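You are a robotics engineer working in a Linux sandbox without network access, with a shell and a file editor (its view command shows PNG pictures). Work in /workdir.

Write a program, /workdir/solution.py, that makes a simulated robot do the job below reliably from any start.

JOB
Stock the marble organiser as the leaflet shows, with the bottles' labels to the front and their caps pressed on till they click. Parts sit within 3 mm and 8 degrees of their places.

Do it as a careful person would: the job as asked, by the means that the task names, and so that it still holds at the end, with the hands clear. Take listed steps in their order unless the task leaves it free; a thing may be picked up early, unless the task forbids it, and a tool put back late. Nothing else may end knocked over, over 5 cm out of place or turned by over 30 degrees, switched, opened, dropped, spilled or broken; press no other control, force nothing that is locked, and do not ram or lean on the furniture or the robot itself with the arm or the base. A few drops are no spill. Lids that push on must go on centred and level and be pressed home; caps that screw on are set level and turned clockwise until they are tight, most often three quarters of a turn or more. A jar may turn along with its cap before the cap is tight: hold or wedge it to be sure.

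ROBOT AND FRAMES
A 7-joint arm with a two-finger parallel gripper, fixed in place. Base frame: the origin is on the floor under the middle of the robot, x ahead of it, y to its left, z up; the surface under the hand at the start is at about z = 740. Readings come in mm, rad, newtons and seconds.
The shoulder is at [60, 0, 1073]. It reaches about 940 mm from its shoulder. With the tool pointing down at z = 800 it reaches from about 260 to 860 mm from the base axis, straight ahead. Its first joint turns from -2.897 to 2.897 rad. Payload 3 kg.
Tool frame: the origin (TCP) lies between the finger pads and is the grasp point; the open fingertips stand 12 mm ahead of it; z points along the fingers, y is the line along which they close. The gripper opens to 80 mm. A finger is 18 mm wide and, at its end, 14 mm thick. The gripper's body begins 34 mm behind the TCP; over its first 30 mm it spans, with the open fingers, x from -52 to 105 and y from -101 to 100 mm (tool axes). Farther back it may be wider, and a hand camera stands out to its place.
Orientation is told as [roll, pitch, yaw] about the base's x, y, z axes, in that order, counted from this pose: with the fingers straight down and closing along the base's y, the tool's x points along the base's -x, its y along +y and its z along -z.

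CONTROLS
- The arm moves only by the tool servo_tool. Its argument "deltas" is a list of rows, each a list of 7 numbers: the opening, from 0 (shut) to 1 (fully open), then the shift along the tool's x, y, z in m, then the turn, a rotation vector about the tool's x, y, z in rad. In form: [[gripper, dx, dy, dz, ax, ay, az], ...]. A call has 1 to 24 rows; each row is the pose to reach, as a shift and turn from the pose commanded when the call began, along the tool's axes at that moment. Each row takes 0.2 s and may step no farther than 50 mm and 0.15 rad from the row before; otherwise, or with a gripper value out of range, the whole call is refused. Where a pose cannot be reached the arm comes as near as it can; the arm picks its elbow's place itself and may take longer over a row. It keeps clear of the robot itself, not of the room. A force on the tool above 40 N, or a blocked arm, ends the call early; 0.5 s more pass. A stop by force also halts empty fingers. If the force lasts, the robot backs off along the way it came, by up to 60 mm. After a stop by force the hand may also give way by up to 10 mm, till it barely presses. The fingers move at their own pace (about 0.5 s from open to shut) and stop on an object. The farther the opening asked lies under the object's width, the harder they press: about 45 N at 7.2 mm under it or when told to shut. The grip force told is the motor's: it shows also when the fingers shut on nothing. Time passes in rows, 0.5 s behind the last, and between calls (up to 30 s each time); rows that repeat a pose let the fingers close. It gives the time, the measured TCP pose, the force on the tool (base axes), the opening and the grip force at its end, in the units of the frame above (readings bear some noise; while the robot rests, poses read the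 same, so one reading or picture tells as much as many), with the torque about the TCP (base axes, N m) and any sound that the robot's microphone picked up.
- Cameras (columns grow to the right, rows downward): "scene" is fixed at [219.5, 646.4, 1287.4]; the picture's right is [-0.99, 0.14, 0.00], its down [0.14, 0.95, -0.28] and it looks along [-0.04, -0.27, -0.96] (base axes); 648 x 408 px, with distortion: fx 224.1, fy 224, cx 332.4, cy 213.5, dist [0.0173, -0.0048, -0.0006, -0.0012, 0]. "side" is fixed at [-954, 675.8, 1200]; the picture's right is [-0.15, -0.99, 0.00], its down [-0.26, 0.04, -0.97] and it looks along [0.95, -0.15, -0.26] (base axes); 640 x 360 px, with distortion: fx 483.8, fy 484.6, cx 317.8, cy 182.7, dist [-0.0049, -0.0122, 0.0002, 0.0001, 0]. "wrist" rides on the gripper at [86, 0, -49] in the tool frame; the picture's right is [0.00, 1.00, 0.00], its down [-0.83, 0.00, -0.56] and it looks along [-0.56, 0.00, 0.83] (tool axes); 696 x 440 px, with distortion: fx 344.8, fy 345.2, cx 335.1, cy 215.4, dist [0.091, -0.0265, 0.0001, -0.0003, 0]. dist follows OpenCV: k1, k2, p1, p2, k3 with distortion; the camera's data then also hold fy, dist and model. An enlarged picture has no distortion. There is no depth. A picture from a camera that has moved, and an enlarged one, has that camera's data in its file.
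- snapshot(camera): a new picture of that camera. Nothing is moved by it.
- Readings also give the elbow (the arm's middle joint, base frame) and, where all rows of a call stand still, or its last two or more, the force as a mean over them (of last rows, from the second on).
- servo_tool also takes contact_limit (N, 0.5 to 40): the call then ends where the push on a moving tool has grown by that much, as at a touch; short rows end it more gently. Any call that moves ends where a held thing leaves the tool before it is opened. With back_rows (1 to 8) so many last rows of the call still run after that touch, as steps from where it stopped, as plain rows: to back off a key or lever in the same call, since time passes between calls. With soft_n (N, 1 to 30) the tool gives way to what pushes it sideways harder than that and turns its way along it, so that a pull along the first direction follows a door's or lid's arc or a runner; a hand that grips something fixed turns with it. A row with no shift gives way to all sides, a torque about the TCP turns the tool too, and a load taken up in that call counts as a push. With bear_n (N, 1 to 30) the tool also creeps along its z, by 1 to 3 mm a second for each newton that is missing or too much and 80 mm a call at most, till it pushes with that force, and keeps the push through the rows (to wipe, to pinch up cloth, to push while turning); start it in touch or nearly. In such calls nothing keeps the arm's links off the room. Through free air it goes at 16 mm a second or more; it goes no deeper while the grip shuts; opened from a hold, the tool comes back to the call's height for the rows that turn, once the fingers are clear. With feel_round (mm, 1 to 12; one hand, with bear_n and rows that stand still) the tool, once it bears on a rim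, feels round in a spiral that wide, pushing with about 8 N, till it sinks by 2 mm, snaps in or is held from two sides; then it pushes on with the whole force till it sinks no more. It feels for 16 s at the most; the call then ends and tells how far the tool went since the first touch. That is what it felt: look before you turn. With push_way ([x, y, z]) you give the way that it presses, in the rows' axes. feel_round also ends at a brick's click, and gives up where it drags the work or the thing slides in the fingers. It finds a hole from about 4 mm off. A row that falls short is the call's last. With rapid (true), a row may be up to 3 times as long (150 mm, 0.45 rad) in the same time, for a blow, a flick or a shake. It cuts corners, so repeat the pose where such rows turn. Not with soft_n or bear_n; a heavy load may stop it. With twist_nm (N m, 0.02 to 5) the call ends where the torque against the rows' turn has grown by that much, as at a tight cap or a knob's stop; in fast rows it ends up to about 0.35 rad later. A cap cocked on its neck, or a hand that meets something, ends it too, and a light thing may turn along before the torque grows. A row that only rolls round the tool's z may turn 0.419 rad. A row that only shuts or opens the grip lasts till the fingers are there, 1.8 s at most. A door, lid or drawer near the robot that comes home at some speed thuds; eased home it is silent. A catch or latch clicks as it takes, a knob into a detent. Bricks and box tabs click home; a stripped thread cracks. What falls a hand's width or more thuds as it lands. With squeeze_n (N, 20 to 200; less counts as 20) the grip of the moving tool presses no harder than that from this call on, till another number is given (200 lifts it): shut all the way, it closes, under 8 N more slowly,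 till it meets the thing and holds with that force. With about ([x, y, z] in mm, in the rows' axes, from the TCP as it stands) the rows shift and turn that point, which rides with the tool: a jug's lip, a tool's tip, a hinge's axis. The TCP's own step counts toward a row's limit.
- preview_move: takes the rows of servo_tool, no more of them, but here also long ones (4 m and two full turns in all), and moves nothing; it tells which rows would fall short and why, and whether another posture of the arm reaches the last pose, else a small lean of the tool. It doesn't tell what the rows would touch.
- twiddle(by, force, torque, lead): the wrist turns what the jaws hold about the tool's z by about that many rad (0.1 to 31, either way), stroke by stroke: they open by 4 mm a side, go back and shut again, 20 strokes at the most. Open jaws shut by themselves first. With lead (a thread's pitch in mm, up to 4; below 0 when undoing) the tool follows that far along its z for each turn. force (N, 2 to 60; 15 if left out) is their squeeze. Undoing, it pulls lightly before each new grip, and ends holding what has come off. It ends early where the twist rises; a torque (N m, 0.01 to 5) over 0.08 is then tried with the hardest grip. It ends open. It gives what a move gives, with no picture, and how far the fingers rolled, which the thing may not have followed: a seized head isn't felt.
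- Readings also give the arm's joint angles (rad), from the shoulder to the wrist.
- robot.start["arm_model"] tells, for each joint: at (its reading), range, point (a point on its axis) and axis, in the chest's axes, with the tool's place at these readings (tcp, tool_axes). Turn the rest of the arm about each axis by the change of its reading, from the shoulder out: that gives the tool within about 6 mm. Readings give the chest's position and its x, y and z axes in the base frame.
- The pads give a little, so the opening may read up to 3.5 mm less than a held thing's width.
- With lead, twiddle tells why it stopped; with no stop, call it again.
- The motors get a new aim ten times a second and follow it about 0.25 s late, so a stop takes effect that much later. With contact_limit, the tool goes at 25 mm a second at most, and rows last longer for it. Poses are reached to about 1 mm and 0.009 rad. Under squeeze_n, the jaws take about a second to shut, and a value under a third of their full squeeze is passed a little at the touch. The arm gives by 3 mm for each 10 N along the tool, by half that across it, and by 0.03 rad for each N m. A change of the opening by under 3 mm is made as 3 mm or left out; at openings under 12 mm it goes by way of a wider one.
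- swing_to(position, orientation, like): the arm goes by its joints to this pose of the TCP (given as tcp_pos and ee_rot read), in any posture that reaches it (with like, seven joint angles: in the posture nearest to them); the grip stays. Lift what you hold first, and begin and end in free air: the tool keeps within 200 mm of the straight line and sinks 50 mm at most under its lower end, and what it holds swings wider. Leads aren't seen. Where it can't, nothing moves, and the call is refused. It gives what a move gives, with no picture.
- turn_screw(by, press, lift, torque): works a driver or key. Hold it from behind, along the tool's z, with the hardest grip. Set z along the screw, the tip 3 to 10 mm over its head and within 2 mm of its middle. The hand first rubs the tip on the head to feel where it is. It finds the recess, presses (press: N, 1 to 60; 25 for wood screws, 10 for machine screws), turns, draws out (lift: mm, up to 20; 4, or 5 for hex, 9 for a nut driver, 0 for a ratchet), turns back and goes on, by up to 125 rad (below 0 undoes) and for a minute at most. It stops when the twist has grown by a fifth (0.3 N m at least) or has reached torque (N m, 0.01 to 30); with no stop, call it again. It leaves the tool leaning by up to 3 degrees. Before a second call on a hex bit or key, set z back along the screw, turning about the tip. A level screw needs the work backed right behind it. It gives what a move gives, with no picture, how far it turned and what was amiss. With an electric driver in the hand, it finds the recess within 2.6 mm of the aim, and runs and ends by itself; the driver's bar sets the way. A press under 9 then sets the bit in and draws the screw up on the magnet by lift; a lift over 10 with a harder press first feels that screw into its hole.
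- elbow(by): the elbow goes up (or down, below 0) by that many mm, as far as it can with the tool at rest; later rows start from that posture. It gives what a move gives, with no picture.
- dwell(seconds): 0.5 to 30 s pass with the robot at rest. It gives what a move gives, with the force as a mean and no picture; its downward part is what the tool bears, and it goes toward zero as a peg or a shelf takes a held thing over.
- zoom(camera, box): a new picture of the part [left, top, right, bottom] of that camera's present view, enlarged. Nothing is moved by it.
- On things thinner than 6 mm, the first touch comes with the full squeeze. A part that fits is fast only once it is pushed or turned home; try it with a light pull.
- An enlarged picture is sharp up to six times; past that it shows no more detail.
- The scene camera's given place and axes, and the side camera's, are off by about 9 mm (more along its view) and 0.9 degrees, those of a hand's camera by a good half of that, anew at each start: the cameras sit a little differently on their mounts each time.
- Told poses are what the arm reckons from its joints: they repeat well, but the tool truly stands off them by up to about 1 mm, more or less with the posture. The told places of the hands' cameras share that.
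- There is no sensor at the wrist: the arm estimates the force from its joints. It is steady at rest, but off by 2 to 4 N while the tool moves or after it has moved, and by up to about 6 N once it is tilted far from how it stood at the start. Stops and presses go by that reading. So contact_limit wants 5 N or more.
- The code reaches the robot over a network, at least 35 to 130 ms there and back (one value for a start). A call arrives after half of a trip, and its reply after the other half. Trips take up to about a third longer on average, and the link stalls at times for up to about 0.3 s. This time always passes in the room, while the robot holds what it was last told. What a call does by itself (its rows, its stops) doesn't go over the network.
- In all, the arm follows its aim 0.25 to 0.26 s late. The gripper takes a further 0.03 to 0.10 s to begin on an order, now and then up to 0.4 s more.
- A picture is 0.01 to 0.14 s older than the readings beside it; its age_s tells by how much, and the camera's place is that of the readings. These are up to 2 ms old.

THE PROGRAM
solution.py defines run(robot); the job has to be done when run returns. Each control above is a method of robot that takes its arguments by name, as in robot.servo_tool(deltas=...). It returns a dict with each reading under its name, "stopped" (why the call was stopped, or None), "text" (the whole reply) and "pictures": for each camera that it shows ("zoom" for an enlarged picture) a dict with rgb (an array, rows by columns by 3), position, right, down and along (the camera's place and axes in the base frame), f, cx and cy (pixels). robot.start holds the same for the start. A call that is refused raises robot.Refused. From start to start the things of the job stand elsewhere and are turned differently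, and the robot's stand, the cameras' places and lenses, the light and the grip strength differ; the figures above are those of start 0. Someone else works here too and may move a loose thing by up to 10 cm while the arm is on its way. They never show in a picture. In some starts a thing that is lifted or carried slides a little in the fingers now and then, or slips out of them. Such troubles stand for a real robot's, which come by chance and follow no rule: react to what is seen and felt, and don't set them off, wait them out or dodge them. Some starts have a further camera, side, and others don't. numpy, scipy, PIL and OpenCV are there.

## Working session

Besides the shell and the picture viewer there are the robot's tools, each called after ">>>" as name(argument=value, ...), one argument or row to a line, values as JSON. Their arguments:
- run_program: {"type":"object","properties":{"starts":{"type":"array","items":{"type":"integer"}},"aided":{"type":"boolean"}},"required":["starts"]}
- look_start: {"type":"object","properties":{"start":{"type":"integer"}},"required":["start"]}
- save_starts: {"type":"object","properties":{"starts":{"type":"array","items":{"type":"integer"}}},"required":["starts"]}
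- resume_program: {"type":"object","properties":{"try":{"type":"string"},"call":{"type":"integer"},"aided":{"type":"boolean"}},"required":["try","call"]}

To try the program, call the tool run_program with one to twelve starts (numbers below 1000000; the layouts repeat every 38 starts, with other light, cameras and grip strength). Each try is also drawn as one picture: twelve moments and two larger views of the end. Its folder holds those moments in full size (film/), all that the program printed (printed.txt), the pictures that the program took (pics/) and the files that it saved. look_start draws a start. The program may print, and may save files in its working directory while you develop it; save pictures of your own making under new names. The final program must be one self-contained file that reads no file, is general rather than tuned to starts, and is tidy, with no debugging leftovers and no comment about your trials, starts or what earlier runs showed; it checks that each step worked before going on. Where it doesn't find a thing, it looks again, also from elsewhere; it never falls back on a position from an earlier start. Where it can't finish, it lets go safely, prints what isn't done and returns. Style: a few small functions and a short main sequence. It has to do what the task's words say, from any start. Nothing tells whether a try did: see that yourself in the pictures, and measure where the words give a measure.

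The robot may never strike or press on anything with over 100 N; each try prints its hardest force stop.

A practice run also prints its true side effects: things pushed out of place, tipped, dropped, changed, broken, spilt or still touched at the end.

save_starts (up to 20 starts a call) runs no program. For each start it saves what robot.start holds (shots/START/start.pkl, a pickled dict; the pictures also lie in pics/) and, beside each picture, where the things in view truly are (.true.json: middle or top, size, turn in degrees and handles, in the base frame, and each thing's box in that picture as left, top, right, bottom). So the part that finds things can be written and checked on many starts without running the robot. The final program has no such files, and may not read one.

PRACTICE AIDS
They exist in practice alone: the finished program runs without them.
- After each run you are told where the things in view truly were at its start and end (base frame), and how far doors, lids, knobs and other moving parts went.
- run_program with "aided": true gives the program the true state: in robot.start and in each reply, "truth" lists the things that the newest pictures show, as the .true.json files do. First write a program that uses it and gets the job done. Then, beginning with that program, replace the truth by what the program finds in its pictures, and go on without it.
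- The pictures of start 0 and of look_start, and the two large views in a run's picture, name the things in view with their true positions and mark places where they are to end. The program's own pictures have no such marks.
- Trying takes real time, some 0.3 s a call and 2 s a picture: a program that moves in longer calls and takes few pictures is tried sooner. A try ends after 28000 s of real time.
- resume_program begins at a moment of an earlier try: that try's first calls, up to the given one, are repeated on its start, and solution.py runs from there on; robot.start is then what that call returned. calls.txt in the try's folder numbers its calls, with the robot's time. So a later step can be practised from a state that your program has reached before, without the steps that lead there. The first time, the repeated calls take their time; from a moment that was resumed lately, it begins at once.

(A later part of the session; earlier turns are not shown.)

```bash
cd /workdir && cat src/h_job.py
```

```text
# ---------------------------------------------------------------- looking

# Where the tool stands for a survey, in the organiser's frame, and which way the camera faces (degrees).
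SURVEY = [(0, -130, 90), (-330, -120, 90), (-200, -40, 180), (-200, 230, 180), (-330, 280, 270), (-300, 40, 0),
          (0, 230, 270), (300, 40, 180), (330, 280, 270), (200, 230, 0), (200, -40, 0), (330, -120, 90)]


class Bench:
    """What is known of the things on the table, and the arm that works among them."""

    def __init__(self, robot):
        self.robot, self.arm = robot, Arm(robot)
        self.organiser, self.leaflet, self.stand, self.parts = furnish()
        self.things = [self.organiser, self.leaflet, self.stand, *self.parts]
        self.done, self.given_up, self.surveys = set(), set(), 0
        self.grey = self.held = self.hold = self.source = None

    @property
    def loose(self):
        return [part for part in self.parts if part not in self.done | self.given_up]

    def relief(self, *without):
        return Relief([thing for thing in self.things if thing not in (*without, self.held)])

    def look(self):
        view = self.arm.view()
        if self.grey is not None:
            view.name_colours(self.grey)
        if self.held:
            self.held.pose = self.arm.pose @ self.hold
        return view

    def travel(self, target):
        """Takes the hand, with what it holds, up, across and down to a pose."""
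        arm, points = self.arm, hand_points(self.arm.gap)
        if self.held:
            points = np.r_[points, apply(self.hold, skin(self.held.blocks))]
        middle = self.organiser.pose @ standing(0, -20, 120, np.pi / 2) @ DOWN
        first, *stops = route(arm.aim, target, points, self.relief(), middle)
        move = arm.glide if self.held else arm.swing
        there = (first[2, 3] < arm.aim[2, 3] + 1 or arm.line(first, 20)) and all(move(stop) for stop in stops)
        if not (there and (stops[-1][2, 3] < target[2, 3] + 1 or arm.line(target, 20))):
            raise Mishap(f'stopped on the way ({arm.stopped})')

    def look_from(self, x, y, z, heading):
        """A view with the open hand upright at or near this place of the organiser's frame."""
        if self.arm.gap < 75:
            self.arm.grip(80)
        pose = self.organiser.pose @ standing(x, y, z, np.radians(heading)) @ DOWN
        out = pose[:2, 3] - SHOULDER[:2]
        pose[:2, 3] = SHOULDER[:2] + unit(out) * np.clip(norm(out), 340, 760)
        poses = np.array([raised(pose, up) @ turn(z=yaw) for up in range(0, 240, 30) for yaw in (0, -0.3, 0.3, -0.6, 0.6)])
        self.travel(poses[(in_reach(poses) & (self.relief().room(poses, hand_points(80))[2] > 25)).argmax()])
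        return self.look()

    def look_at(self, pose, headings, height):
        x, y, z = (inv(self.organiser.pose) @ pose)[:3, 3]
        back = 0.68 * (height + 49) - 86
        return [self.look_from(x - back * np.cos(np.radians(h)), y - back * np.sin(np.radians(h)), z + height, h)
                for h in headings]

    def survey(self):
        """Views of the whole table, each time from other places."""
        self.surveys += 1
        spread, height, swivel = [(1, 305, 0), (1.15, 240, 25), (0.85, 270, -25)][(self.surveys - 1) % 3]
        return [self.look_from(x * spread, y, height, heading + swivel) for x, y, heading in SURVEY]


def glimpses(bench):
    """Views that may show the organiser: the scene camera's, then the hand's as it sweeps round."""
    arm = bench.arm
    arm.line(raised(arm.aim, max(0, 1045 - arm.aim[2, 3])))
    yield View(bench.robot.snapshot(camera='scene')['pictures']['scene'])
    for bearing in (0, -0.6, 0.6, 1.2, -1.2, 0.3, -0.3, 0.9, -0.9):
        arm.swing(shift(*SHOULDER[:2]) @ turn(z=bearing) @ shift(400, 0, 1045) @ DOWN)
        yield arm.view()


def calibrate(bench, views, spread=(8, 8, 0, 0, 0, 0.02, 6, 6, 6, 0.015, 0.015, 0.015), widths=(12, 8, 4, 3)):
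    """Fits the organiser's pose and the way the hand's camera sits on its mount to the slab's edges."""
    for view in views:
        view.pose = view.told @ bench.arm.mount
    share = align(bench.organiser, views, bench.things, spread, widths)
    bench.arm.mount = inv(views[0].told) @ views[0].pose
    return share


def unbias(arm, views):
    """Takes out the level offset that the camera's told place has in all postures alike."""
    slopes = np.vstack([np.c_[view.tool[:3, :3], np.eye(3)[:, :2]] for view in views])
    offsets = np.hstack([(view.told - view.tool)[:3, 3] for view in views])
    bias = np.r_[np.linalg.lstsq(slopes, offsets, rcond=None)[0][3:], 0]
    arm.bias = arm.bias + bias
    for view in views:
        view.told = shift(*-bias) @ view.told


def find_organiser(bench):
    """Finds the organiser; returns a survey of the table round it."""
    for glimpse in glimpses(bench):
        score, bench.organiser.pose = organiser_guess(glimpse, bench.organiser)
        if score > 0.5:
            views = bench.survey()
            unbias(bench.arm, views)
            calibrate(bench, views[:1], [35, 35, 0, 0, 0, 0.06, 0, 0, 20], (0, 0, 0, 4))
            for _ in range(4):
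                calibrate(bench, views, [14, 14, 0, 0, 0, 0, 12, 12, 6], (0, 0))
                if calibrate(bench, views) > 0.8:
                    return views
            bench.arm.mount = np.eye(4)
    raise Mishap('the organiser was not found')


def take_stock(bench):
    """Surveys the table and finds everything on it."""
    views = find_organiser(bench)
    bench.grey = table_grey(views, bench.organiser.pose)
    for view in views:
        view.name_colours(bench.grey)
    locate(bench, [bench.leaflet, *bench.parts], views)
    close = [bench.look_from(x, y, 135, h) for x, y, h in ((-50, 0, 0), (0, -20, 90), (50, 0, 180), (0, 20, 270))]
    calibrate(bench, views + close)
    if any(part.pose is None for part in bench.parts):
        locate(bench, [part for part in bench.parts if part.pose is None], views + bench.survey())


def face(bench, part, views):
    """Turns a bottle's pose so that its -y is the middle of its label."""
    if part.labelled:
        part.pose = part.pose @ turn(z=label_turn(part, views, bench.things))
        align(part, views, bench.things, [1, 1, 0, 0, 0, 0.25], (0, 4, 3))


def locate(bench, things, views):
    """Looks for some things in these views, the big ones first; those not found are left without a pose."""
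    for thing in things:
        thing.pose = None
    for thing in sorted(things, key=lambda t: (t.closure, t.name == 'card', -np.ptp(t.corners, axis=0)[:2].prod())):
        spot(thing, views, bench.things)
        if thing.pose is not None:
            face(bench, thing, views)
            if thing.name == 'card':
                bench.stand.pose = raised(thing.pose, -SLOT)


def strays(bench, view):
    """The loose parts that this view should show but that are not where they were."""
    missing = []
    for part in bench.loose:
        if part.pose is not None and part.name != 'card' and sample(view.free, view.project(part.middle[None, None, :3, 3])):
            share, seen = colour_share(part, [view], bench.things)
            if seen > 400 and share < 0.35 and align(replace(part), [view], [], [2, 2, 0, 0, 0, 0]) < 0.35:
                missing.append(part)
    return missing


def measure(bench, part, views):
    """Fits a part that is in or on its place; returns the share of its edges found."""
    guess, part.pose = part.pose, part.goal @ turn(z=yaw_of(inv(part.goal) @ part.pose))
    face(bench, part, views)
    spin = 0 if part.round else 0.03
    share = align(part, views, bench.things, [1.5, 1.5, 1, 0.02, 0.02, spin], (6, 4, 3))
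    if share < 0.55:
        part.pose = guess
        share = align(part, views, bench.things, [4, 4, 7, 0.1, 0.12, 2 * spin], (0, 0, 5, 3))
    return share


def sits(bench, part, views):
    """Tells whether a part sits in its place, well within the tolerance."""
    share, off, middle = measure(bench, part, views), inv(part.goal) @ part.pose, [0, 0, part.height / 2]
    askew = abs(yaw_of(off)) if part.labelled else 0
    return share > 0.45 and norm(apply(off, middle) - middle) < 2.8 and tilt_of(off) < 0.1 and askew < 0.09


def in_place(bench, part):
    return sits(bench, part, bench.look_at(raised(part.goal, part.height / 2), (55, 125), 110))


def find(bench, part, views):
    """Looks for a part that may lie any way up, in these views and then from close by."""
    others = [thing for thing in bench.things if thing is not part]
    share, pose, last = 0, None, [part.middle] if part.pose is not None else []
    for site in chain(last, islice(sites(part, views, others), 4)):
        share, pose = max((share, pose), any_way_up(part, views, others, site), key=lambda fit: fit[0])
        if share > 0.6:
            break
    if share > 0.3:
        part.pose, (x, y) = pose, (inv(bench.organiser.pose) @ pose)[:2, 2]
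        views = views + bench.look_at(part.middle, np.degrees(np.arctan2(y, x)) + np.arange(0, 360, 90), 130)
        share, pose = any_way_up(part, views, others, part.middle)
    part.pose = pose if share > 0.5 else None
    if part.pose is not None:
        part.pose = right_way_round(part, views, others)
        part.pose = squared(part)
        face(bench, part, views)


def search(bench, lost):
    """Looks round the place where a part last was; failing that, over the whole table."""
    if lost.pose is not None:
        views = bench.look_at(shift(*lost.middle[:2, 3], TABLE), (0, 90, 180, 270), 230)
        missing = {part for view in views for part in strays(bench, view)}
        locate(bench, [part for part in bench.loose if part in missing and part is not lost], views)
        if lost in missing or apart(lost.pose, lost.goal) > 15 or measure(bench, lost, views) < 0.55:
            find(bench, lost, views)
    if any(part.pose is None for part in bench.loose):
        views = bench.survey()
        locate(bench, [part for part in bench.loose if part.pose is None or part is not lost], views)
        for part in bench.loose:
            if part.pose is None:
                find(bench, part, views)


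# ---------------------------------------------------------------- handling

TRIES = 20
SEATED = 4.5    # a part that bears no higher than this above its target has gone in


def take(bench, part, plan):
    """Comes over a part, makes sure of where it is, grips it and lifts it."""
    arm, spread = bench.arm, np.array([2, 2, 0.1, 0, 0, 0 if part.round and tilt_of(part.pose) < 0.2 else 0.03])
    arm.grip(plan.opening)
    bench.travel(raised(part.pose @ plan.grasp, HOVER))
    views = [bench.look()]
    if align(part, views, bench.things, 2 * spread, pivot=part.middle) < 0.3 or strays(bench, views[0]):
        raise Mishap('things have moved')
    arm.line(part.pose @ plan.grasp, 5, contact_limit=7)
    if norm((part.pose @ plan.grasp - arm.pose)[:3, 3]) > 3.5:
        raise Mishap('the fingers met something')
    views.append(bench.look())
    if align(part, views, bench.things, spread, (6, 3, 3), part.middle) < 0.3:
        raise Mishap('it has moved')
    arm.grip(0)
    if not max(1, plan.width - 4) < arm.gap < min(plan.width + 20, max(plan.width + 4, plan.opening - 12)):
        raise Mishap(f'the fingers closed to {arm.gap} mm')
    bench.held, bench.hold = part, lined_up(part, plan, inv(arm.pose) @ part.pose)
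    bench.source = arm.pose @ bench.hold
    if not arm.line(raised(arm.aim, HOVER), 12):
        raise Mishap(f'stopped while lifting ({arm.stopped})')


def lined_up(part, plan, seen):
    """The part's pose in the hand once the fingers have centred and squared it."""
    hold = inv(plan.hold)
    hold[[0, 2], 3] += (seen - inv(plan.grasp))[[0, 2], 3]
    return hold @ turn(z=yaw_of(plan.grasp @ seen) * part.round)


def way_out(pose):
    """The direction from which a part comes to a pose, and in which the hand leaves it."""
    return pose[:3, 2] if tilt_of(pose) < 0.2 else UP


def sink(bench, target, feel=False):
    """Lowers the held part till it bears; returns how far above the target it stays."""
    arm, hold, part, up = bench.arm, bench.hold, bench.held, way_out(target)

    def lower(height, pace, **limits):
        return arm.line(shift(*height * up) @ target @ inv(hold), pace, **limits)

    def above():
        return up @ (arm.pose @ hold - target)[:3, 3]

    if lower(30, 10):
        target = shift(*((arm.aim - arm.pose) @ hold)[:2, 3]) @ target
        if lower(15, 5, contact_limit=7):
            lower(0 if part.lean else -3, 1.5, contact_limit=9 if part.round else 6)
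    if feel and arm.gripping and above() > SEATED:
        arm.servo(np.zeros((3, 6)), bear_n=8, feel_round=4, push_way=(-up @ arm.pose[:3, :3]).tolist())
    if not arm.gripping:
        raise Mishap('it slipped out')
    return above()


def set_in(bench, part, plan):
    """Carries the held part over its place, sights that place, sets the part in and lets go."""
    arm, host = bench.arm, replace(part.host)
    others = [thing for thing in bench.things if thing is not part.host]
    bench.travel(raised(host.pose @ plan.target @ inv(bench.hold), 45))
    for feel in (False, True):
        if align(host, [bench.look()], others, [3, 3, 0.3, 0, 0, 0 if part.closure else 0.01], (6, 4, 3)) < 0.4:
            raise Mishap('its place is not to be seen')
        target = host.pose @ plan.target
        if sink(bench, target, feel) < SEATED:
            return let_go(bench)
        arm.line(raised(arm.aim, 15), 5)
        arm.line(raised(target @ inv(bench.hold), 45), 10)
    raise Mishap('it does not go in')


def park(bench):
    """Sets the held part down in the open, else where it came from, and lets go."""
    arm, part = bench.arm, bench.held
    part.pose = arm.pose @ bench.hold
    target = parking(part, bench.hold, arm.gap, bench.relief(), bench.organiser.pose)
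    target = bench.source if target is None else target
    bench.travel(raised(target @ inv(bench.hold), 45))
    sink(bench, target)
    let_go(bench)


def let_go(bench):
    arm, part = bench.arm, bench.held
    part.pose, bench.held = arm.pose @ bench.hold, None
    arm.grip(arm.gap + 8)
    arm.line(shift(*HOVER * way_out(part.pose)) @ arm.aim, 10)


def press(bench, part):
    """Presses on a cap or lid with the shut fingers; tells whether it is home, by its click or its height."""
    arm, click = bench.arm, part.name == 'cap'
    top = shift(*part.pose[:2, 3], part.goal[2, 3] + part.height + 13)
    poses = np.array([top @ turn(z=yaw) @ DOWN for yaw in np.radians(np.arange(0, 360, 15))])
    costs = hand_costs(raised(poses, 6), 0, bench.relief(part))
    if not np.isfinite(costs).any():
        raise Mishap('there is no room to press it')
    pose = poses[costs.argmin()]
    arm.grip(0)
    bench.travel(raised(pose, 35))
    for force in (25, 40) if click else (15, 30):
        arm.line(raised(pose, 7), 6, contact_limit=7)
        arm.line(raised(pose, -8 - 0.6 * force), 2.5, contact_limit=force)
        level = abs(arm.pose[2, 3] - pose[2, 3])
        arm.line(raised(pose, 35), 10)
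        if level < 1.2 or (click and 'snap' in arm.heard):
            return True
    return False


def recover(bench):
    """Empties the hand after a mishap and lifts it clear."""
    arm, part = bench.arm, bench.held
    try:
        if part and arm.gripping:
            return park(bench)
    except Mishap:
        if arm.gripping:
            arm.line(raised(arm.aim, TABLE - replace(part, pose=arm.aim @ bench.hold).lowest), 5, contact_limit=6)
            return let_go(bench)
    if part:
        bench.held, pose = None, arm.pose @ bench.hold
        part.pose = standing(*pose[:2, 3], part.goal[2, 3] if apart(pose, part.goal) < 15 else TABLE, yaw_of(pose))
    if arm.gripping or part:
        arm.grip(max(arm.gap, part.grip[0] if part else 0) + 10)
    arm.line(raised(arm.aim, HOVER), 10)


def make_room(bench, part):
    """Parks a loose neighbour that keeps the hand from a part."""
    near = sorted((other for other in bench.loose if other is not part and other.pose is not None),
                  key=lambda other: apart(other.middle, part.middle) - 2 * other.middle[2, 3])
    for count, other in enumerate(near[:4], 1):
        plan = tumble(part, bench.relief(part, *near[:count])) and tumble(other, bench.relief(other))
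        if plan:
            take(bench, other, plan)
            park(bench)
            return search(bench, other)
    raise Impasse('there is no room to grip it')


def transfer(bench, part):
    """Takes a part to its place or does what has to come first; tells whether it is in its place."""
    if part.pose is None:
        raise Impasse('it is not to be seen')
    around = bench.relief(part)
    plan = (choose(part, around) if tilt_of(part.pose) < 0.5 else None) or tumble(part, around)
    if plan is None:
        return make_room(bench, part)
    bench.arm.heard = ''
    take(bench, part, plan)
    if plan.target is None:
        return park(bench)
    set_in(bench, part, plan)
    return (not part.closure or press(bench, part)) and in_place(bench, part)


def stock(bench, part):
    """Brings one part to its place, looking for it anew after each try that falls short."""
    bench.done.discard(part)
    impasses = 0
    for attempt in range(TRIES):
        try:
            if attempt or part.pose is None:
                search(bench, part)
            if transfer(bench, part):
                return bench.done.add(part)
        except Mishap as mishap:
            print(f'{part.name}: {mishap}')
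            recover(bench)
            impasses += isinstance(mishap, Impasse)
        if impasses == 3:
            break
    bench.given_up.add(part)


def close_up(bench, closure):
    """Makes a closure one thing with its host, and sets that anew if it has turned or shifted."""
    host = closure.host
    host.blocks = host.blocks + [block + closure.place for block in closure.blocks if block[1, 0, 2] + closure.place[2] > host.height + 2]
    host.marks, closure.pose = host.marks if host.labelled else None, None
    if not in_place(bench, host):
        stock(bench, host)


def inspect(bench):
    """Looks over the stocked organiser and sets anew what has been disturbed."""
    views = bench.look_at(bench.organiser.pose, (50, 90, 130), 200)
    for part in bench.parts:
        if part in bench.done and not part.closure and not (sits(bench, part, views) or in_place(bench, part)):
            stock(bench, part)


def run(robot):
    bench = Bench(robot)
    try:
        take_stock(bench)
        for part in bench.parts:
            if not part.closure or part.host in bench.done:
                stock(bench, part)
            if part.closure and part in bench.done:
                close_up(bench, part)
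        inspect(bench)
    except (Mishap, robot.Refused) as mishap:
        print(f'Giving up: {mishap}')
        if bench.held:
            recover(bench)
    left = [part.name for part in bench.parts if part not in bench.done]
    print('Not done: ' + ', '.join(left) if left else 'The organiser is stocked.')
```

```bash
cd /workdir && ls runs | tail -20; ls runs/027_start46 | head -30; cat lg.sh; cat tail.py; grep -n -i "force\|stop" runs/027_start46/calls.txt | grep -v "contact" | head -20
```

```text
025_start34
025_start5
025_start9
026_start12
026_start14
026_start19
026_start26
026_start5
027_start34
027_start41
027_start42
027_start43
027_start44
027_start45
027_start46
027_start47
027_start48
027_start49
027_start50
027_start51
a001.jpg
a009.jpg
a010.jpg
a011.jpg
a012.jpg
a013.jpg
a014.jpg
a015.jpg
a016.jpg
a017.jpg
a018.jpg
a019.jpg
a020.jpg
a021.jpg
a022.jpg
a023.jpg
a024.jpg
a025.jpg
a026.jpg
a027.jpg
a028.jpg
a029.jpg
a030.jpg
a031.jpg
a032.jpg
a033.jpg
a034.jpg
a035.jpg
a036.jpg
a037.jpg
lg () 
{ 
    grep -v 'label_turn' runs/$1/log.txt | awk -F'[][ ]' -v a=$2 -v b=$3 '$2>=a && $2<=b' | sed 's/ cpu=[0-9]*//; s/  */ /g; s/stopped in row/row/; s/the force on the tool changed.*/TOUCH/' | cut -c1-${4:-190}
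}


# ---- development aids
import pickle as _pk, time as _tm, traceback as _tb, os as _os
_log = open('log.txt', 'w', buffering=1)
_rec = []
_n = {'call': 0, 'pic': 0, 't': 0.0, 'bench': None}
np.set_printoptions(precision=1, suppress=True, linewidth=200)
def L(*a): print(f"[{_n['call']} t={_n['t']:.0f} cpu={_tm.process_time():.0f}]", *a, file=_log)
def P(p):
    return 'None' if p is None else f"{p[:3,3]} rv{np.degrees(rotvec(p))}"
def PT(p): return f"{p[:3,3]} rpy{np.degrees(Rotation.from_matrix((p@DOWN)[:3,:3]).as_euler('xyz'))}"
class _Robot:
    def __init__(s, r): s.r, s.start, s.Refused = r, r.start, r.Refused
    def __getattr__(s, name):
        def call(**k):
            _n['call'] += 1
            try: rep = getattr(s.r, name)(**k)
            except s.r.Refused as e:
                L('   REFUSED', name, e); raise
            _n['t'] = rep.get('time_s', _n['t'])
            if name in ('snapshot', 'zoom'):
                b = _n['bench']; L('   ', name, k.get('camera'))
                _rec.append(dict(call=_n['call'], camera=k.get('camera'), truth=rep.get('truth'), tool=b.arm.pose, gap=b.arm.gap, poses=[t.pose for t in b.things], stack=[f.name for f in _tb.extract_stack()],
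                                 held=b.things.index(b.held) if b.held else None, hold=b.hold, part=_n.get('part')))
                tr = rep.get('truth') or ()
                for t in (tr['things'] if isinstance(tr, dict) else tr):
                    if b.held and abs(t['size'][0] - np.ptp(b.held.corners[:, 0])) < 1.5 and norm(np.array(t['centre']) - b.arm.pose[:3, 3]) < 90:
                        mid = apply(b.arm.pose @ b.hold, [0, 0, b.held.corners[:, 2].max() / 2 + .3])
                        if norm(mid - t['centre']) < 40: L('  TRUE in hand', t['name'], 'off', (np.array(t['centre']) - mid) @ b.arm.pose[:3, :3], 'tilt', t.get('tilt'), 'yaw', t['yaw'], 'exp', P(b.arm.pose @ b.hold))
            else:
                extra = {a: b for a, b in k.items() if a not in ('deltas', 'position', 'orientation', 'like')}
                L('   ', name[:5], len(k.get('deltas', ())), extra or '', np.array(rep['tcp_pos']), np.degrees(rep['ee_rot']), 'F', np.array(rep['ft_force']), 'gap', rep['finger_gap'], rep['finger_force'],
                  'STOP ' + str(rep['stopped']) if rep['stopped'] else '', 'HEARD ' + str(rep['heard']) if rep.get('heard') else '')
            return rep
        return call
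def _draw(view, things):
    im = cv2.resize(np.uint8(view.image[:, :, ::-1] ** (1 / 2.2) * 255), None, fx=2, fy=2, interpolation=cv2.INTER_CUBIC)
    for t, col in things:
        if t.pose is None: continue
        p, n = outline(view, t, [])
        for q in view.project(apply(t.pose, p)): cv2.circle(im, tuple(np.int32(((q + .5) * 2 - .5).round())), 1, col, -1)
    return im
_align, _depth = align, [0]
def align(thing, views, others, spread, widths=(0, 4, 3), pivot=None):
    before = replace(thing)
    s = _align(thing, views, others, spread, widths, pivot)
    if not _depth[0]:
        _n['pic'] += 1
        d = inv(before.pose if pivot is None else pivot) @ thing.pose @ inv(before.pose) @ (before.pose if pivot is None else pivot)
        L(f" align#{_n['pic']} {thing.name} n={len(views)} s={s:.2f} d={P(d)} -> {P(thing.pose)}")
        if len(views) <= 2:
            cv2.imwrite(f"a{_n['pic']:03d}.jpg", np.hstack([_draw(v, [(before, (255, 128, 0)), (thing, (0, 0, 255))]) for v in views]), [cv2.IMWRITE_JPEG_QUALITY, 88])
    return s
def _wrap(name, quiet=False, show=lambda r, *a, **k: r):
    f = globals()[name]
    def g(*a, **k):
        if not quiet: L(name.upper(), *[x.name for x in a if isinstance(x, Thing)])
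        _depth[0] += quiet
        if name == 'stock': _n['part'] = a[0].things.index(a[1])
        try: r = f(*a, **k)
        finally: _depth[0] -= quiet
        out = show(r, *a, **k)
        if out is not None: L(' ', name, '->', out)
        return r
    globals()[name] = g
_wrap('spot', True, lambda r, t, *a: f"{t.name} {r:.2f} {P(t.pose)}")
_wrap('strays', True, lambda r, *a: [p.name for p in r] or None)
_wrap('choose', True, lambda r, *a, **k: r and f"staged={r.target is None} grasp {PT(r.grasp)} open {r.opening:.0f} target {P(r.target)}")
def _truth_near(t, pose):
    if pose is None: return ''
    m = replace(t, pose=pose).middle[:3, 3]
    c = [x for r in _rec[-4:] if r['truth'] for x in (r['truth']['things'] if isinstance(r['truth'], dict) else r['truth']) if abs(x['size'][0] - np.ptp(t.corners[:, 0])) < 1.5 and (not t.labelled or t.name.split()[0] in x['name']) and norm(x['centre'] - m) < 60]
    x = c and min(c, key=lambda x: norm(x['centre'] - m))
    return f"mid {m} tilt {np.degrees(tilt_of(pose)):.0f} low {replace(t, pose=pose).lowest - TABLE:.0f}" + (f" TRUE off {m - x['centre']} tilt {x['tilt']}" if x else '')
_wrap('any_way_up', True, lambda r, t, v, *a: f"{t.name} n={len(v)} s={r[0]:.2f} {_truth_near(t, r[1])}")
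_wrap('find', False, lambda r, b, t, *a: f"{t.name} {_truth_near(t, t.pose) or 'LOST'}")
_wrap('tumble', True, lambda r, t, *a: r and f"tool tilt {np.degrees(tilt_of(t.pose @ r.grasp @ DOWN)):.0f} grasp {PT(r.grasp)} width {r.width:.0f} open {r.opening:.0f}")
_wrap('parking', True, lambda r, t, h, *a: 'NOWHERE' if r is None else f"{P(r)} tilt {np.degrees(tilt_of(r)):.0f} tool tilt {np.degrees(tilt_of(r @ inv(h) @ DOWN)):.0f}")
_wrap('label_turn', True, lambda r, *a: f"{np.degrees(r):.1f}")
for _f in ("make_room", "take", 'set_in', 'park', 'press', 'in_place', 'sits', 'search', 'recover', 'sink', 'stock', 'inspect'):
    if _f in globals(): _wrap(_f)
_line = Arm.line
def _line2(self, target, *a, **k):
    r = _line(self, target, *a, **k); b = _n['bench']
    if b.held and _tb.extract_stack()[-2].name == 'lower': L('     resid', np.array2string(((self.pose - self.aim) @ b.hold)[:3, 3], precision=2))
    return r
Arm.line = _line2
_run = run
import builtins as _bi
def print(*a, **k):
    if 'file' not in k: L('PRINT', *a)
    _bi.print(*a, **k)
_Bench = Bench.__init__
def _init(self, robot): _Bench(self, robot); _n['bench'] = self
Bench.__init__ = _init
def run(robot):
    try: _run(_Robot(robot))
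    except Exception:
        print(_tb.format_exc()[-300:]); L(_tb.format_exc())
    b = _n['bench']
    _pk.dump([(t.name, t.pose) for t in b.things] + [('mount', b.arm.mount)], open('end.pkl', 'wb'))
    _pk.dump(dict(rec=_rec, mount=b.arm.mount, bias=b.arm.bias, grey=b.grey), open('rec.pkl', 'wb'))
    print('calls', _n['call'], 'sim', _n['t'], 'cpu', round(_tm.process_time()))
```

```bash
cd /workdir && for s in 34 41 42 43 44 45 46 47 48 49 50 51; do echo "== $s"; cat runs/027_start$s/printed.txt | cut -c1-160; done; ls runs/027_start46 | grep -v "^a[0-9]"; grep -n "STOP" runs/027_start46/log.txt | grep -v "changed" | cut -c1-400
```

```text
== 34
cap: the fingers closed to 0.0 mm
dental kit: stopped on the way (stopped in row 12: the held thing left the tool; the commanded pose is now the measured one)
The organiser is stocked.
calls 568 sim 967.3 cpu 107
== 41
conditioner bottle: stopped on the way (stopped in row 3: the held thing left the tool; the commanded pose is now the measured one)
cap: stopped on the way (stopped in row 6: the held thing left the tool; the commanded pose is now the measured one)
glass: stopped while lifting (stopped in row 4: the held thing left the tool; the commanded pose is now the measured one)
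dental kit: stopped while lifting (stopped in row 5: the held thing left the tool; the commanded pose is now the measured one)
bamboo lid: stopped on the way (stopped in row 5: the held thing left the tool; the commanded pose is now the measured one)
The organiser is stocked.
calls 761 sim 1433.0 cpu 202
== 42
The organiser is stocked.
calls 489 sim 788.3 cpu 60
== 43
The organiser is stocked.
calls 489 sim 796.6 cpu 60
== 44
The organiser is stocked.
calls 495 sim 778.3 cpu 62
== 45
bath gel bottle: stopped on the way (stopped in row 16: the held thing left the tool; the commanded pose is now the measured one)
The organiser is stocked.
calls 587 sim 1016.1 cpu 105
== 46
The organiser is stocked.
calls 523 sim 851.6 cpu 64
== 47
cotton pad jar: things have moved
The organiser is stocked.
calls 544 sim 905.2 cpu 96
== 48
The organiser is stocked.
calls 519 sim 854.6 cpu 63
== 49
lotion bottle: stopped while lifting (stopped in row 5: the held thing left the tool; the commanded pose is now the measured one)
cap: the fingers closed to 0.0 mm
cap: stopped while lifting (stopped in row 5: the held thing left the tool; the commanded pose is now the measured one)
dental kit: stopped while lifting (stopped in row 4: the held thing left the tool; the commanded pose is now the measured one)
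The organiser is stocked.
calls 718 sim 1346.9 cpu 176
== 50
cap: the fingers closed to 0.0 mm
The organiser is stocked.
calls 623 sim 1077.9 cpu 92
== 51
The organiser is stocked.
calls 518 sim 913.2 cpu 75
calls.txt
end.pkl
film
film.png
log.txt
pics
printed.txt
rec.pkl
solution.py
989:[510 t=834 cpu=63]     servo 1 {'squeeze_n': 20} [519.8 384.1 796.9] [ -0.5  -0.2 -44.6] F [ 0.2 -2.7 -2. ] gap 5.7 0.1 STOP stopped in row 1: the force on the tool passed its limit at 40 N (the readings are from after the stop); the commanded pose is now the measured one 
```

```bash
cd /workdir && . ./lg.sh; lg 027_start46 496 523 220; echo; for s in 34 49 50; do grep -n "closed to" runs/027_start$s/log.txt; done
```

```text
[496 t=812] swing 0 [386.4 386.5 940.4] [ 0.1 -0.1 45. ] F [ 0.5 -1. -1.9] gap 80.0 0.1 
[497 t=812] snapshot wrist
[498 t=815] swing 0 [438.4 362.5 940.3] [-0.2 -0.2 84.8] F [ 0.1 -2.3 -2.9] gap 80.0 0.0 
[499 t=815] snapshot wrist
[499 t=815] SITS shampoo bottle
[499 t=815] align#101 shampoo bottle n=3 s=0.84 d=[-0.2 0.6 0. ] rv[0. 0. 1.4] -> [397.8 596. 746. ] rv[ 0. 0. -43.9]
[499 t=815] align#102 shampoo bottle n=3 s=0.84 d=[-0.2 0.4 -0.4] rv[0.1 0.1 0. ] -> [397.9 596.4 745.6] rv[ 0.1 0.1 -43.9]
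[499 t=815] sits -> True
[499 t=815] SITS conditioner bottle
[499 t=815] align#103 conditioner bottle n=3 s=0.89 d=[-0.4 0.7 0. ] rv[ 0. 0. -1.2] -> [431.6 562.3 746. ] rv[ 0. 0. -44.6]
[499 t=815] align#104 conditioner bottle n=3 s=0.88 d=[-0.4 0.5 -0.5] rv[0. 0.3 0. ] -> [431.7 562.9 745.5] rv[ 0.1 0.3 -44.6]
[499 t=815] sits -> True
[499 t=815] SITS bath gel bottle
[499 t=815] align#105 bath gel bottle n=3 s=0.91 d=[1.2 0.2 0. ] rv[ 0. 0. -6.8] -> [466.4 526.9 746. ] rv[ 0. 0. -44.6]
[499 t=815] align#106 bath gel bottle n=3 s=0.92 d=[-0.1 0.9 -0.6] rv[ 0.3 -0. -0. ] -> [467. 527.5 745.4] rv[ 0.3 -0.1 -44.6]
[499 t=815] sits -> True
[499 t=815] SITS lotion bottle
[499 t=815] align#107 lotion bottle n=3 s=0.91 d=[0.5 0.5 0. ] rv[ 0. 0. -4.2] -> [500. 493.5 746. ] rv[ 0. 0. -45.6]
[499 t=815] align#108 lotion bottle n=3 s=0.91 d=[-0.2 0.8 -0.7] rv[0.2 0.2 0. ] -> [500.4 494.2 745.3] rv[ 0.3 0.1 -45.6]
[499 t=815] sits -> True
[499 t=815] SITS glass
[499 t=815] align#109 glass n=3 s=0.65 d=[ 0. -0.4 -0.2] rv[ 0.4 -0.3 0. ] -> [536. 447.8 745.8] rv[ 0.4 -0.3 -0.3]
[499 t=815] sits -> True
[499 t=815] SITS glass
[499 t=815] align#110 glass n=3 s=0.69 d=[-1.3 0.9 -0.5] rv[0.2 0.4 0. ] -> [586.3 399.9 745.5] rv[ 0.5 0.2 -90.3]
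[499 t=815] sits -> True
[499 t=815] SITS dental kit
[499 t=815] align#111 dental kit n=3 s=0.75 d=[ 0.1 1.1 -0.5] rv[0.9 0. 0.2] -> [404. 511.3 745.5] rv[ 0.9 -0.3 -45. ]
[499 t=815] sits -> True
[499 t=815] SITS comb
[499 t=815] align#112 comb n=3 s=0.82 d=[ 0.3 0.4 -0.5] rv[ 0.8 0. -0. ] -> [373.9 481. 745.5] rv[ 0.7 -0.3 -44.9]
[499 t=815] sits -> True
[499 t=815] SITS shower cap
[499 t=815] align#113 shower cap n=3 s=0.86 d=[ 0.2 0.4 -0. ] rv[-0.6 -0.2 0.3] -> [309.3 482.3 746. ] rv[ -0. -0.9 135.1]
[499 t=815] sits -> True
[499 t=815] SITS sewing kit
[499 t=815] align#114 sewing kit n=3 s=0.86 d=[ 0.5 -1. 0. ] rv[-1. -0.2 -0.1] -> [369.4 424. 746. ] rv[ -0.2 -1.2 134.9]
[499 t=815] sits -> True
[499 t=815] SITS card
[499 t=815] align#115 card n=3 s=0.39 d=[-0.3 -1.2 -1. ] rv[ 0.7 -1.5 -1.1] -> [516.5 378.2 745. ] rv[ 0.1 -1.7 -46.5]
[499 t=815] align#116 card n=3 s=0.67 d=[-0.7 -1.5 0.1] rv[-9.8 1.4 1.7] -> [515.5 378.1 745.7] rv[ -8.9 5.2 -43.6]
[499 t=815] sits -> False
[499 t=815] IN_PLACE card
[500 t=818] swing 0 [495.8 375.4 884. ] [-0.1 0.1 9.9] F [ 1.7 -1.5 -1.9] gap 80.0 0.1 
[501 t=818] snapshot wrist
[502 t=821] swing 0 [513.5 357. 884.2] [ 0. 0.1 79.8] F [ 0.4 -1.1 -0.7] gap 80.0 0.1 
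[503 t=821] snapshot wrist
[503 t=821] SITS card
[503 t=821] align#117 card n=2 s=0.30 d=[ 0.2 -0.4 -0.8] rv[ 0.9 1. -1.2] -> [517.3 378.5 745.2] rv[ 1.3 0.6 -44.9]
[503 t=821] align#118 card n=2 s=0.88 d=[ 0.6 -0.6 0.2] rv[-0.6 -1.3 -1.6] -> [515.6 377.3 746. ] rv[-10.1 4.1 -45. ]
[503 t=821] sits -> False
[503 t=821] in_place -> False
[503 t=821] STOCK card
[503 t=821] choose -> staged=False grasp [ 0. -1.1 51.1] rpy[10.6 0. 0. ] open 27 target [98. 4. 6.] rv[0. 0. 0.]
[503 t=821] TAKE card
[504 t=824] servo 1 {'squeeze_n': 20} [513.4 357. 884. ] [ 0. 0.1 79.7] F [ 0.5 -1.4 -0.5] gap 27.2 0.0 
[505 t=828] swing 0 [522. 382.9 860.4] [ -0.1 -0.2 -45.1] F [ 0.8 -1.9 -0.9] gap 27.2 0.0 
[506 t=829] servo 1 [521.7 383.6 856.3] [ -0.2 -0.2 -45.1] F [-0.4 -1.7 -1.2] gap 27.2 0.0 
[507 t=829] snapshot wrist
[507 t=829] align#119 card n=1 s=0.47 d=[-1.3 1.1 -0. ] rv[-0. 0. 0.3] -> [514.3 378.4 746. ] rv[-10.1 4. -44.7]
[508 t=832] servo 13 {'contact_limit': 7} [520.3 384.1 796.4] [ -0.2 -0.2 -45.1] F [-0.2 -1.8 -0.4] gap 27.2 0.0 
[509 t=832] snapshot wrist
[509 t=832] align#120 card n=2 s=0.51 d=[-0.2 0.4 -0. ] rv[ 0. -0. 0.1] -> [514.1 378.8 746. ] rv[-10.1 4. -44.6]
[510 t=834] servo 1 {'squeeze_n': 20} [519.8 384.1 796.9] [ -0.5 -0.2 -44.6] F [ 0.2 -2.7 -2. ] gap 5.7 0.1 STOP row 1: the force on the tool passed its limit at 40 N (the readings are from after the stop); the commanded
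[511 t=836] servo 5 [519.9 383.1 856.3] [ -0.3 -0.3 -44.6] F [ 0.1 -1.3 -1.9] gap 2.6 18.6 
[511 t=836] SET_IN card
[512 t=837] servo 1 [518.3 378.3 843.2] [ 0.4 -0.1 -45. ] F [ 2. -1.5 -1.1] gap 2.6 18.6 
[513 t=837] snapshot wrist
[513 t=837] align#121 organiser n=1 s=0.75 d=[-0.4 1.1 -0.1] rv[ 0. 0. -0.3] -> [445.9 446.5 739.9] rv[ 0. 0. -45.4]
[513 t=837] SINK
[514 t=838] servo 2 [518.5 378.7 828.3] [ 0.3 -0.1 -45.2] F [-0.1 -2.1 -0.8] gap 2.6 18.7 
[514 t=838] resid [ 0.87 -0.37 -0.15]
[515 t=839] servo 4 {'contact_limit': 7} [517. 379.2 813.2] [ 0.3 -0.1 -45.2] F [ 0.6 -1. -2.1] gap 2.6 18.6 
[515 t=839] resid [ 0.25 -0.24 -0.25]
[516 t=842] servo 12 {'contact_limit': 6} [517.7 379.6 798.5] [ 0.3 -0.1 -45.2] F [ 1.7 -1.6 -1.5] gap 2.6 18.6 STOP row 12: TOUCH
[516 t=842] resid [ 0.95 0.16 -0. ]
[516 t=842] sink -> 0.053519340766229107
[517 t=844] servo 1 {'squeeze_n': 20} [517.7 379.7 798.4] [ 0.3 -0.1 -45.2] F [ 1.9 -1.4 -2.1] gap 10.6 0.0 
[518 t=846] servo 7 [516.8 379. 857.8] [ 0.3 -0.1 -45.2] F [ 0.1 0. -1.3] gap 10.6 0.0 
[518 t=846] IN_PLACE card
[519 t=847] servo 1 {'squeeze_n': 20} [516.7 378.9 858.3] [ 0.3 -0.1 -45.2] F [ 0.9 -1. -0.7] gap 79.8 0.2 
[520 t=849] swing 0 [495.8 375.2 884.1] [-0.1 0. 10.1] F [-0.6 -0.7 -1.6] gap 79.8 0.1 
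[521 t=849] snapshot wrist
[522 t=852] swing 0 [513.8 357.2 884. ] [ 0.1 0. 80. ] F [ 1.2 -0.5 -2.3] gap 79.8 0.1 
[523 t=852] snapshot wrist
[523 t=852] SITS card
[523 t=852] align#122 card n=2 s=0.88 d=[ 0.6 1.2 -0.9] rv[ 0.2 -0.2 -0.2] -> [518.8 379.3 745.1] rv[ 0.1 -0.2 -45.4]
[523 t=852] sits -> True
[523 t=852] in_place -> True
[523 t=852] SITS cotton pad jar
[523 t=852] align#123 cotton pad jar n=3 s=0.82 d=[ 1.8 0.3 -0.5] rv[ 1. -0.2 0. ] -> [445.7 367.6 745.5] rv[ 1. -0.4 -14.9]
[523 t=852] sits -> True
[523 t=852] SITS bath salts jar
[523 t=852] align#124 bath salts jar n=3 s=0.83 d=[ 0.9 -0.7 -0.5] rv[-0.6 0. -0. ] -> [495.9 310.9 745.5] rv[-0.6 -0.1 29.7]
[523 t=852] sits -> True
[523 t=852] PRINT The organiser is stocked.
[523 t=852] PRINT calls 523 sim 851.6 cpu 64

236:[122 t=223 cpu=33] PRINT cap: the fingers closed to 0.0 mm
440:[239 t=455 cpu=68] PRINT cap: the fingers closed to 0.0 mm
453:[236 t=425 cpu=41] PRINT cap: the fingers closed to 0.0 mm
```

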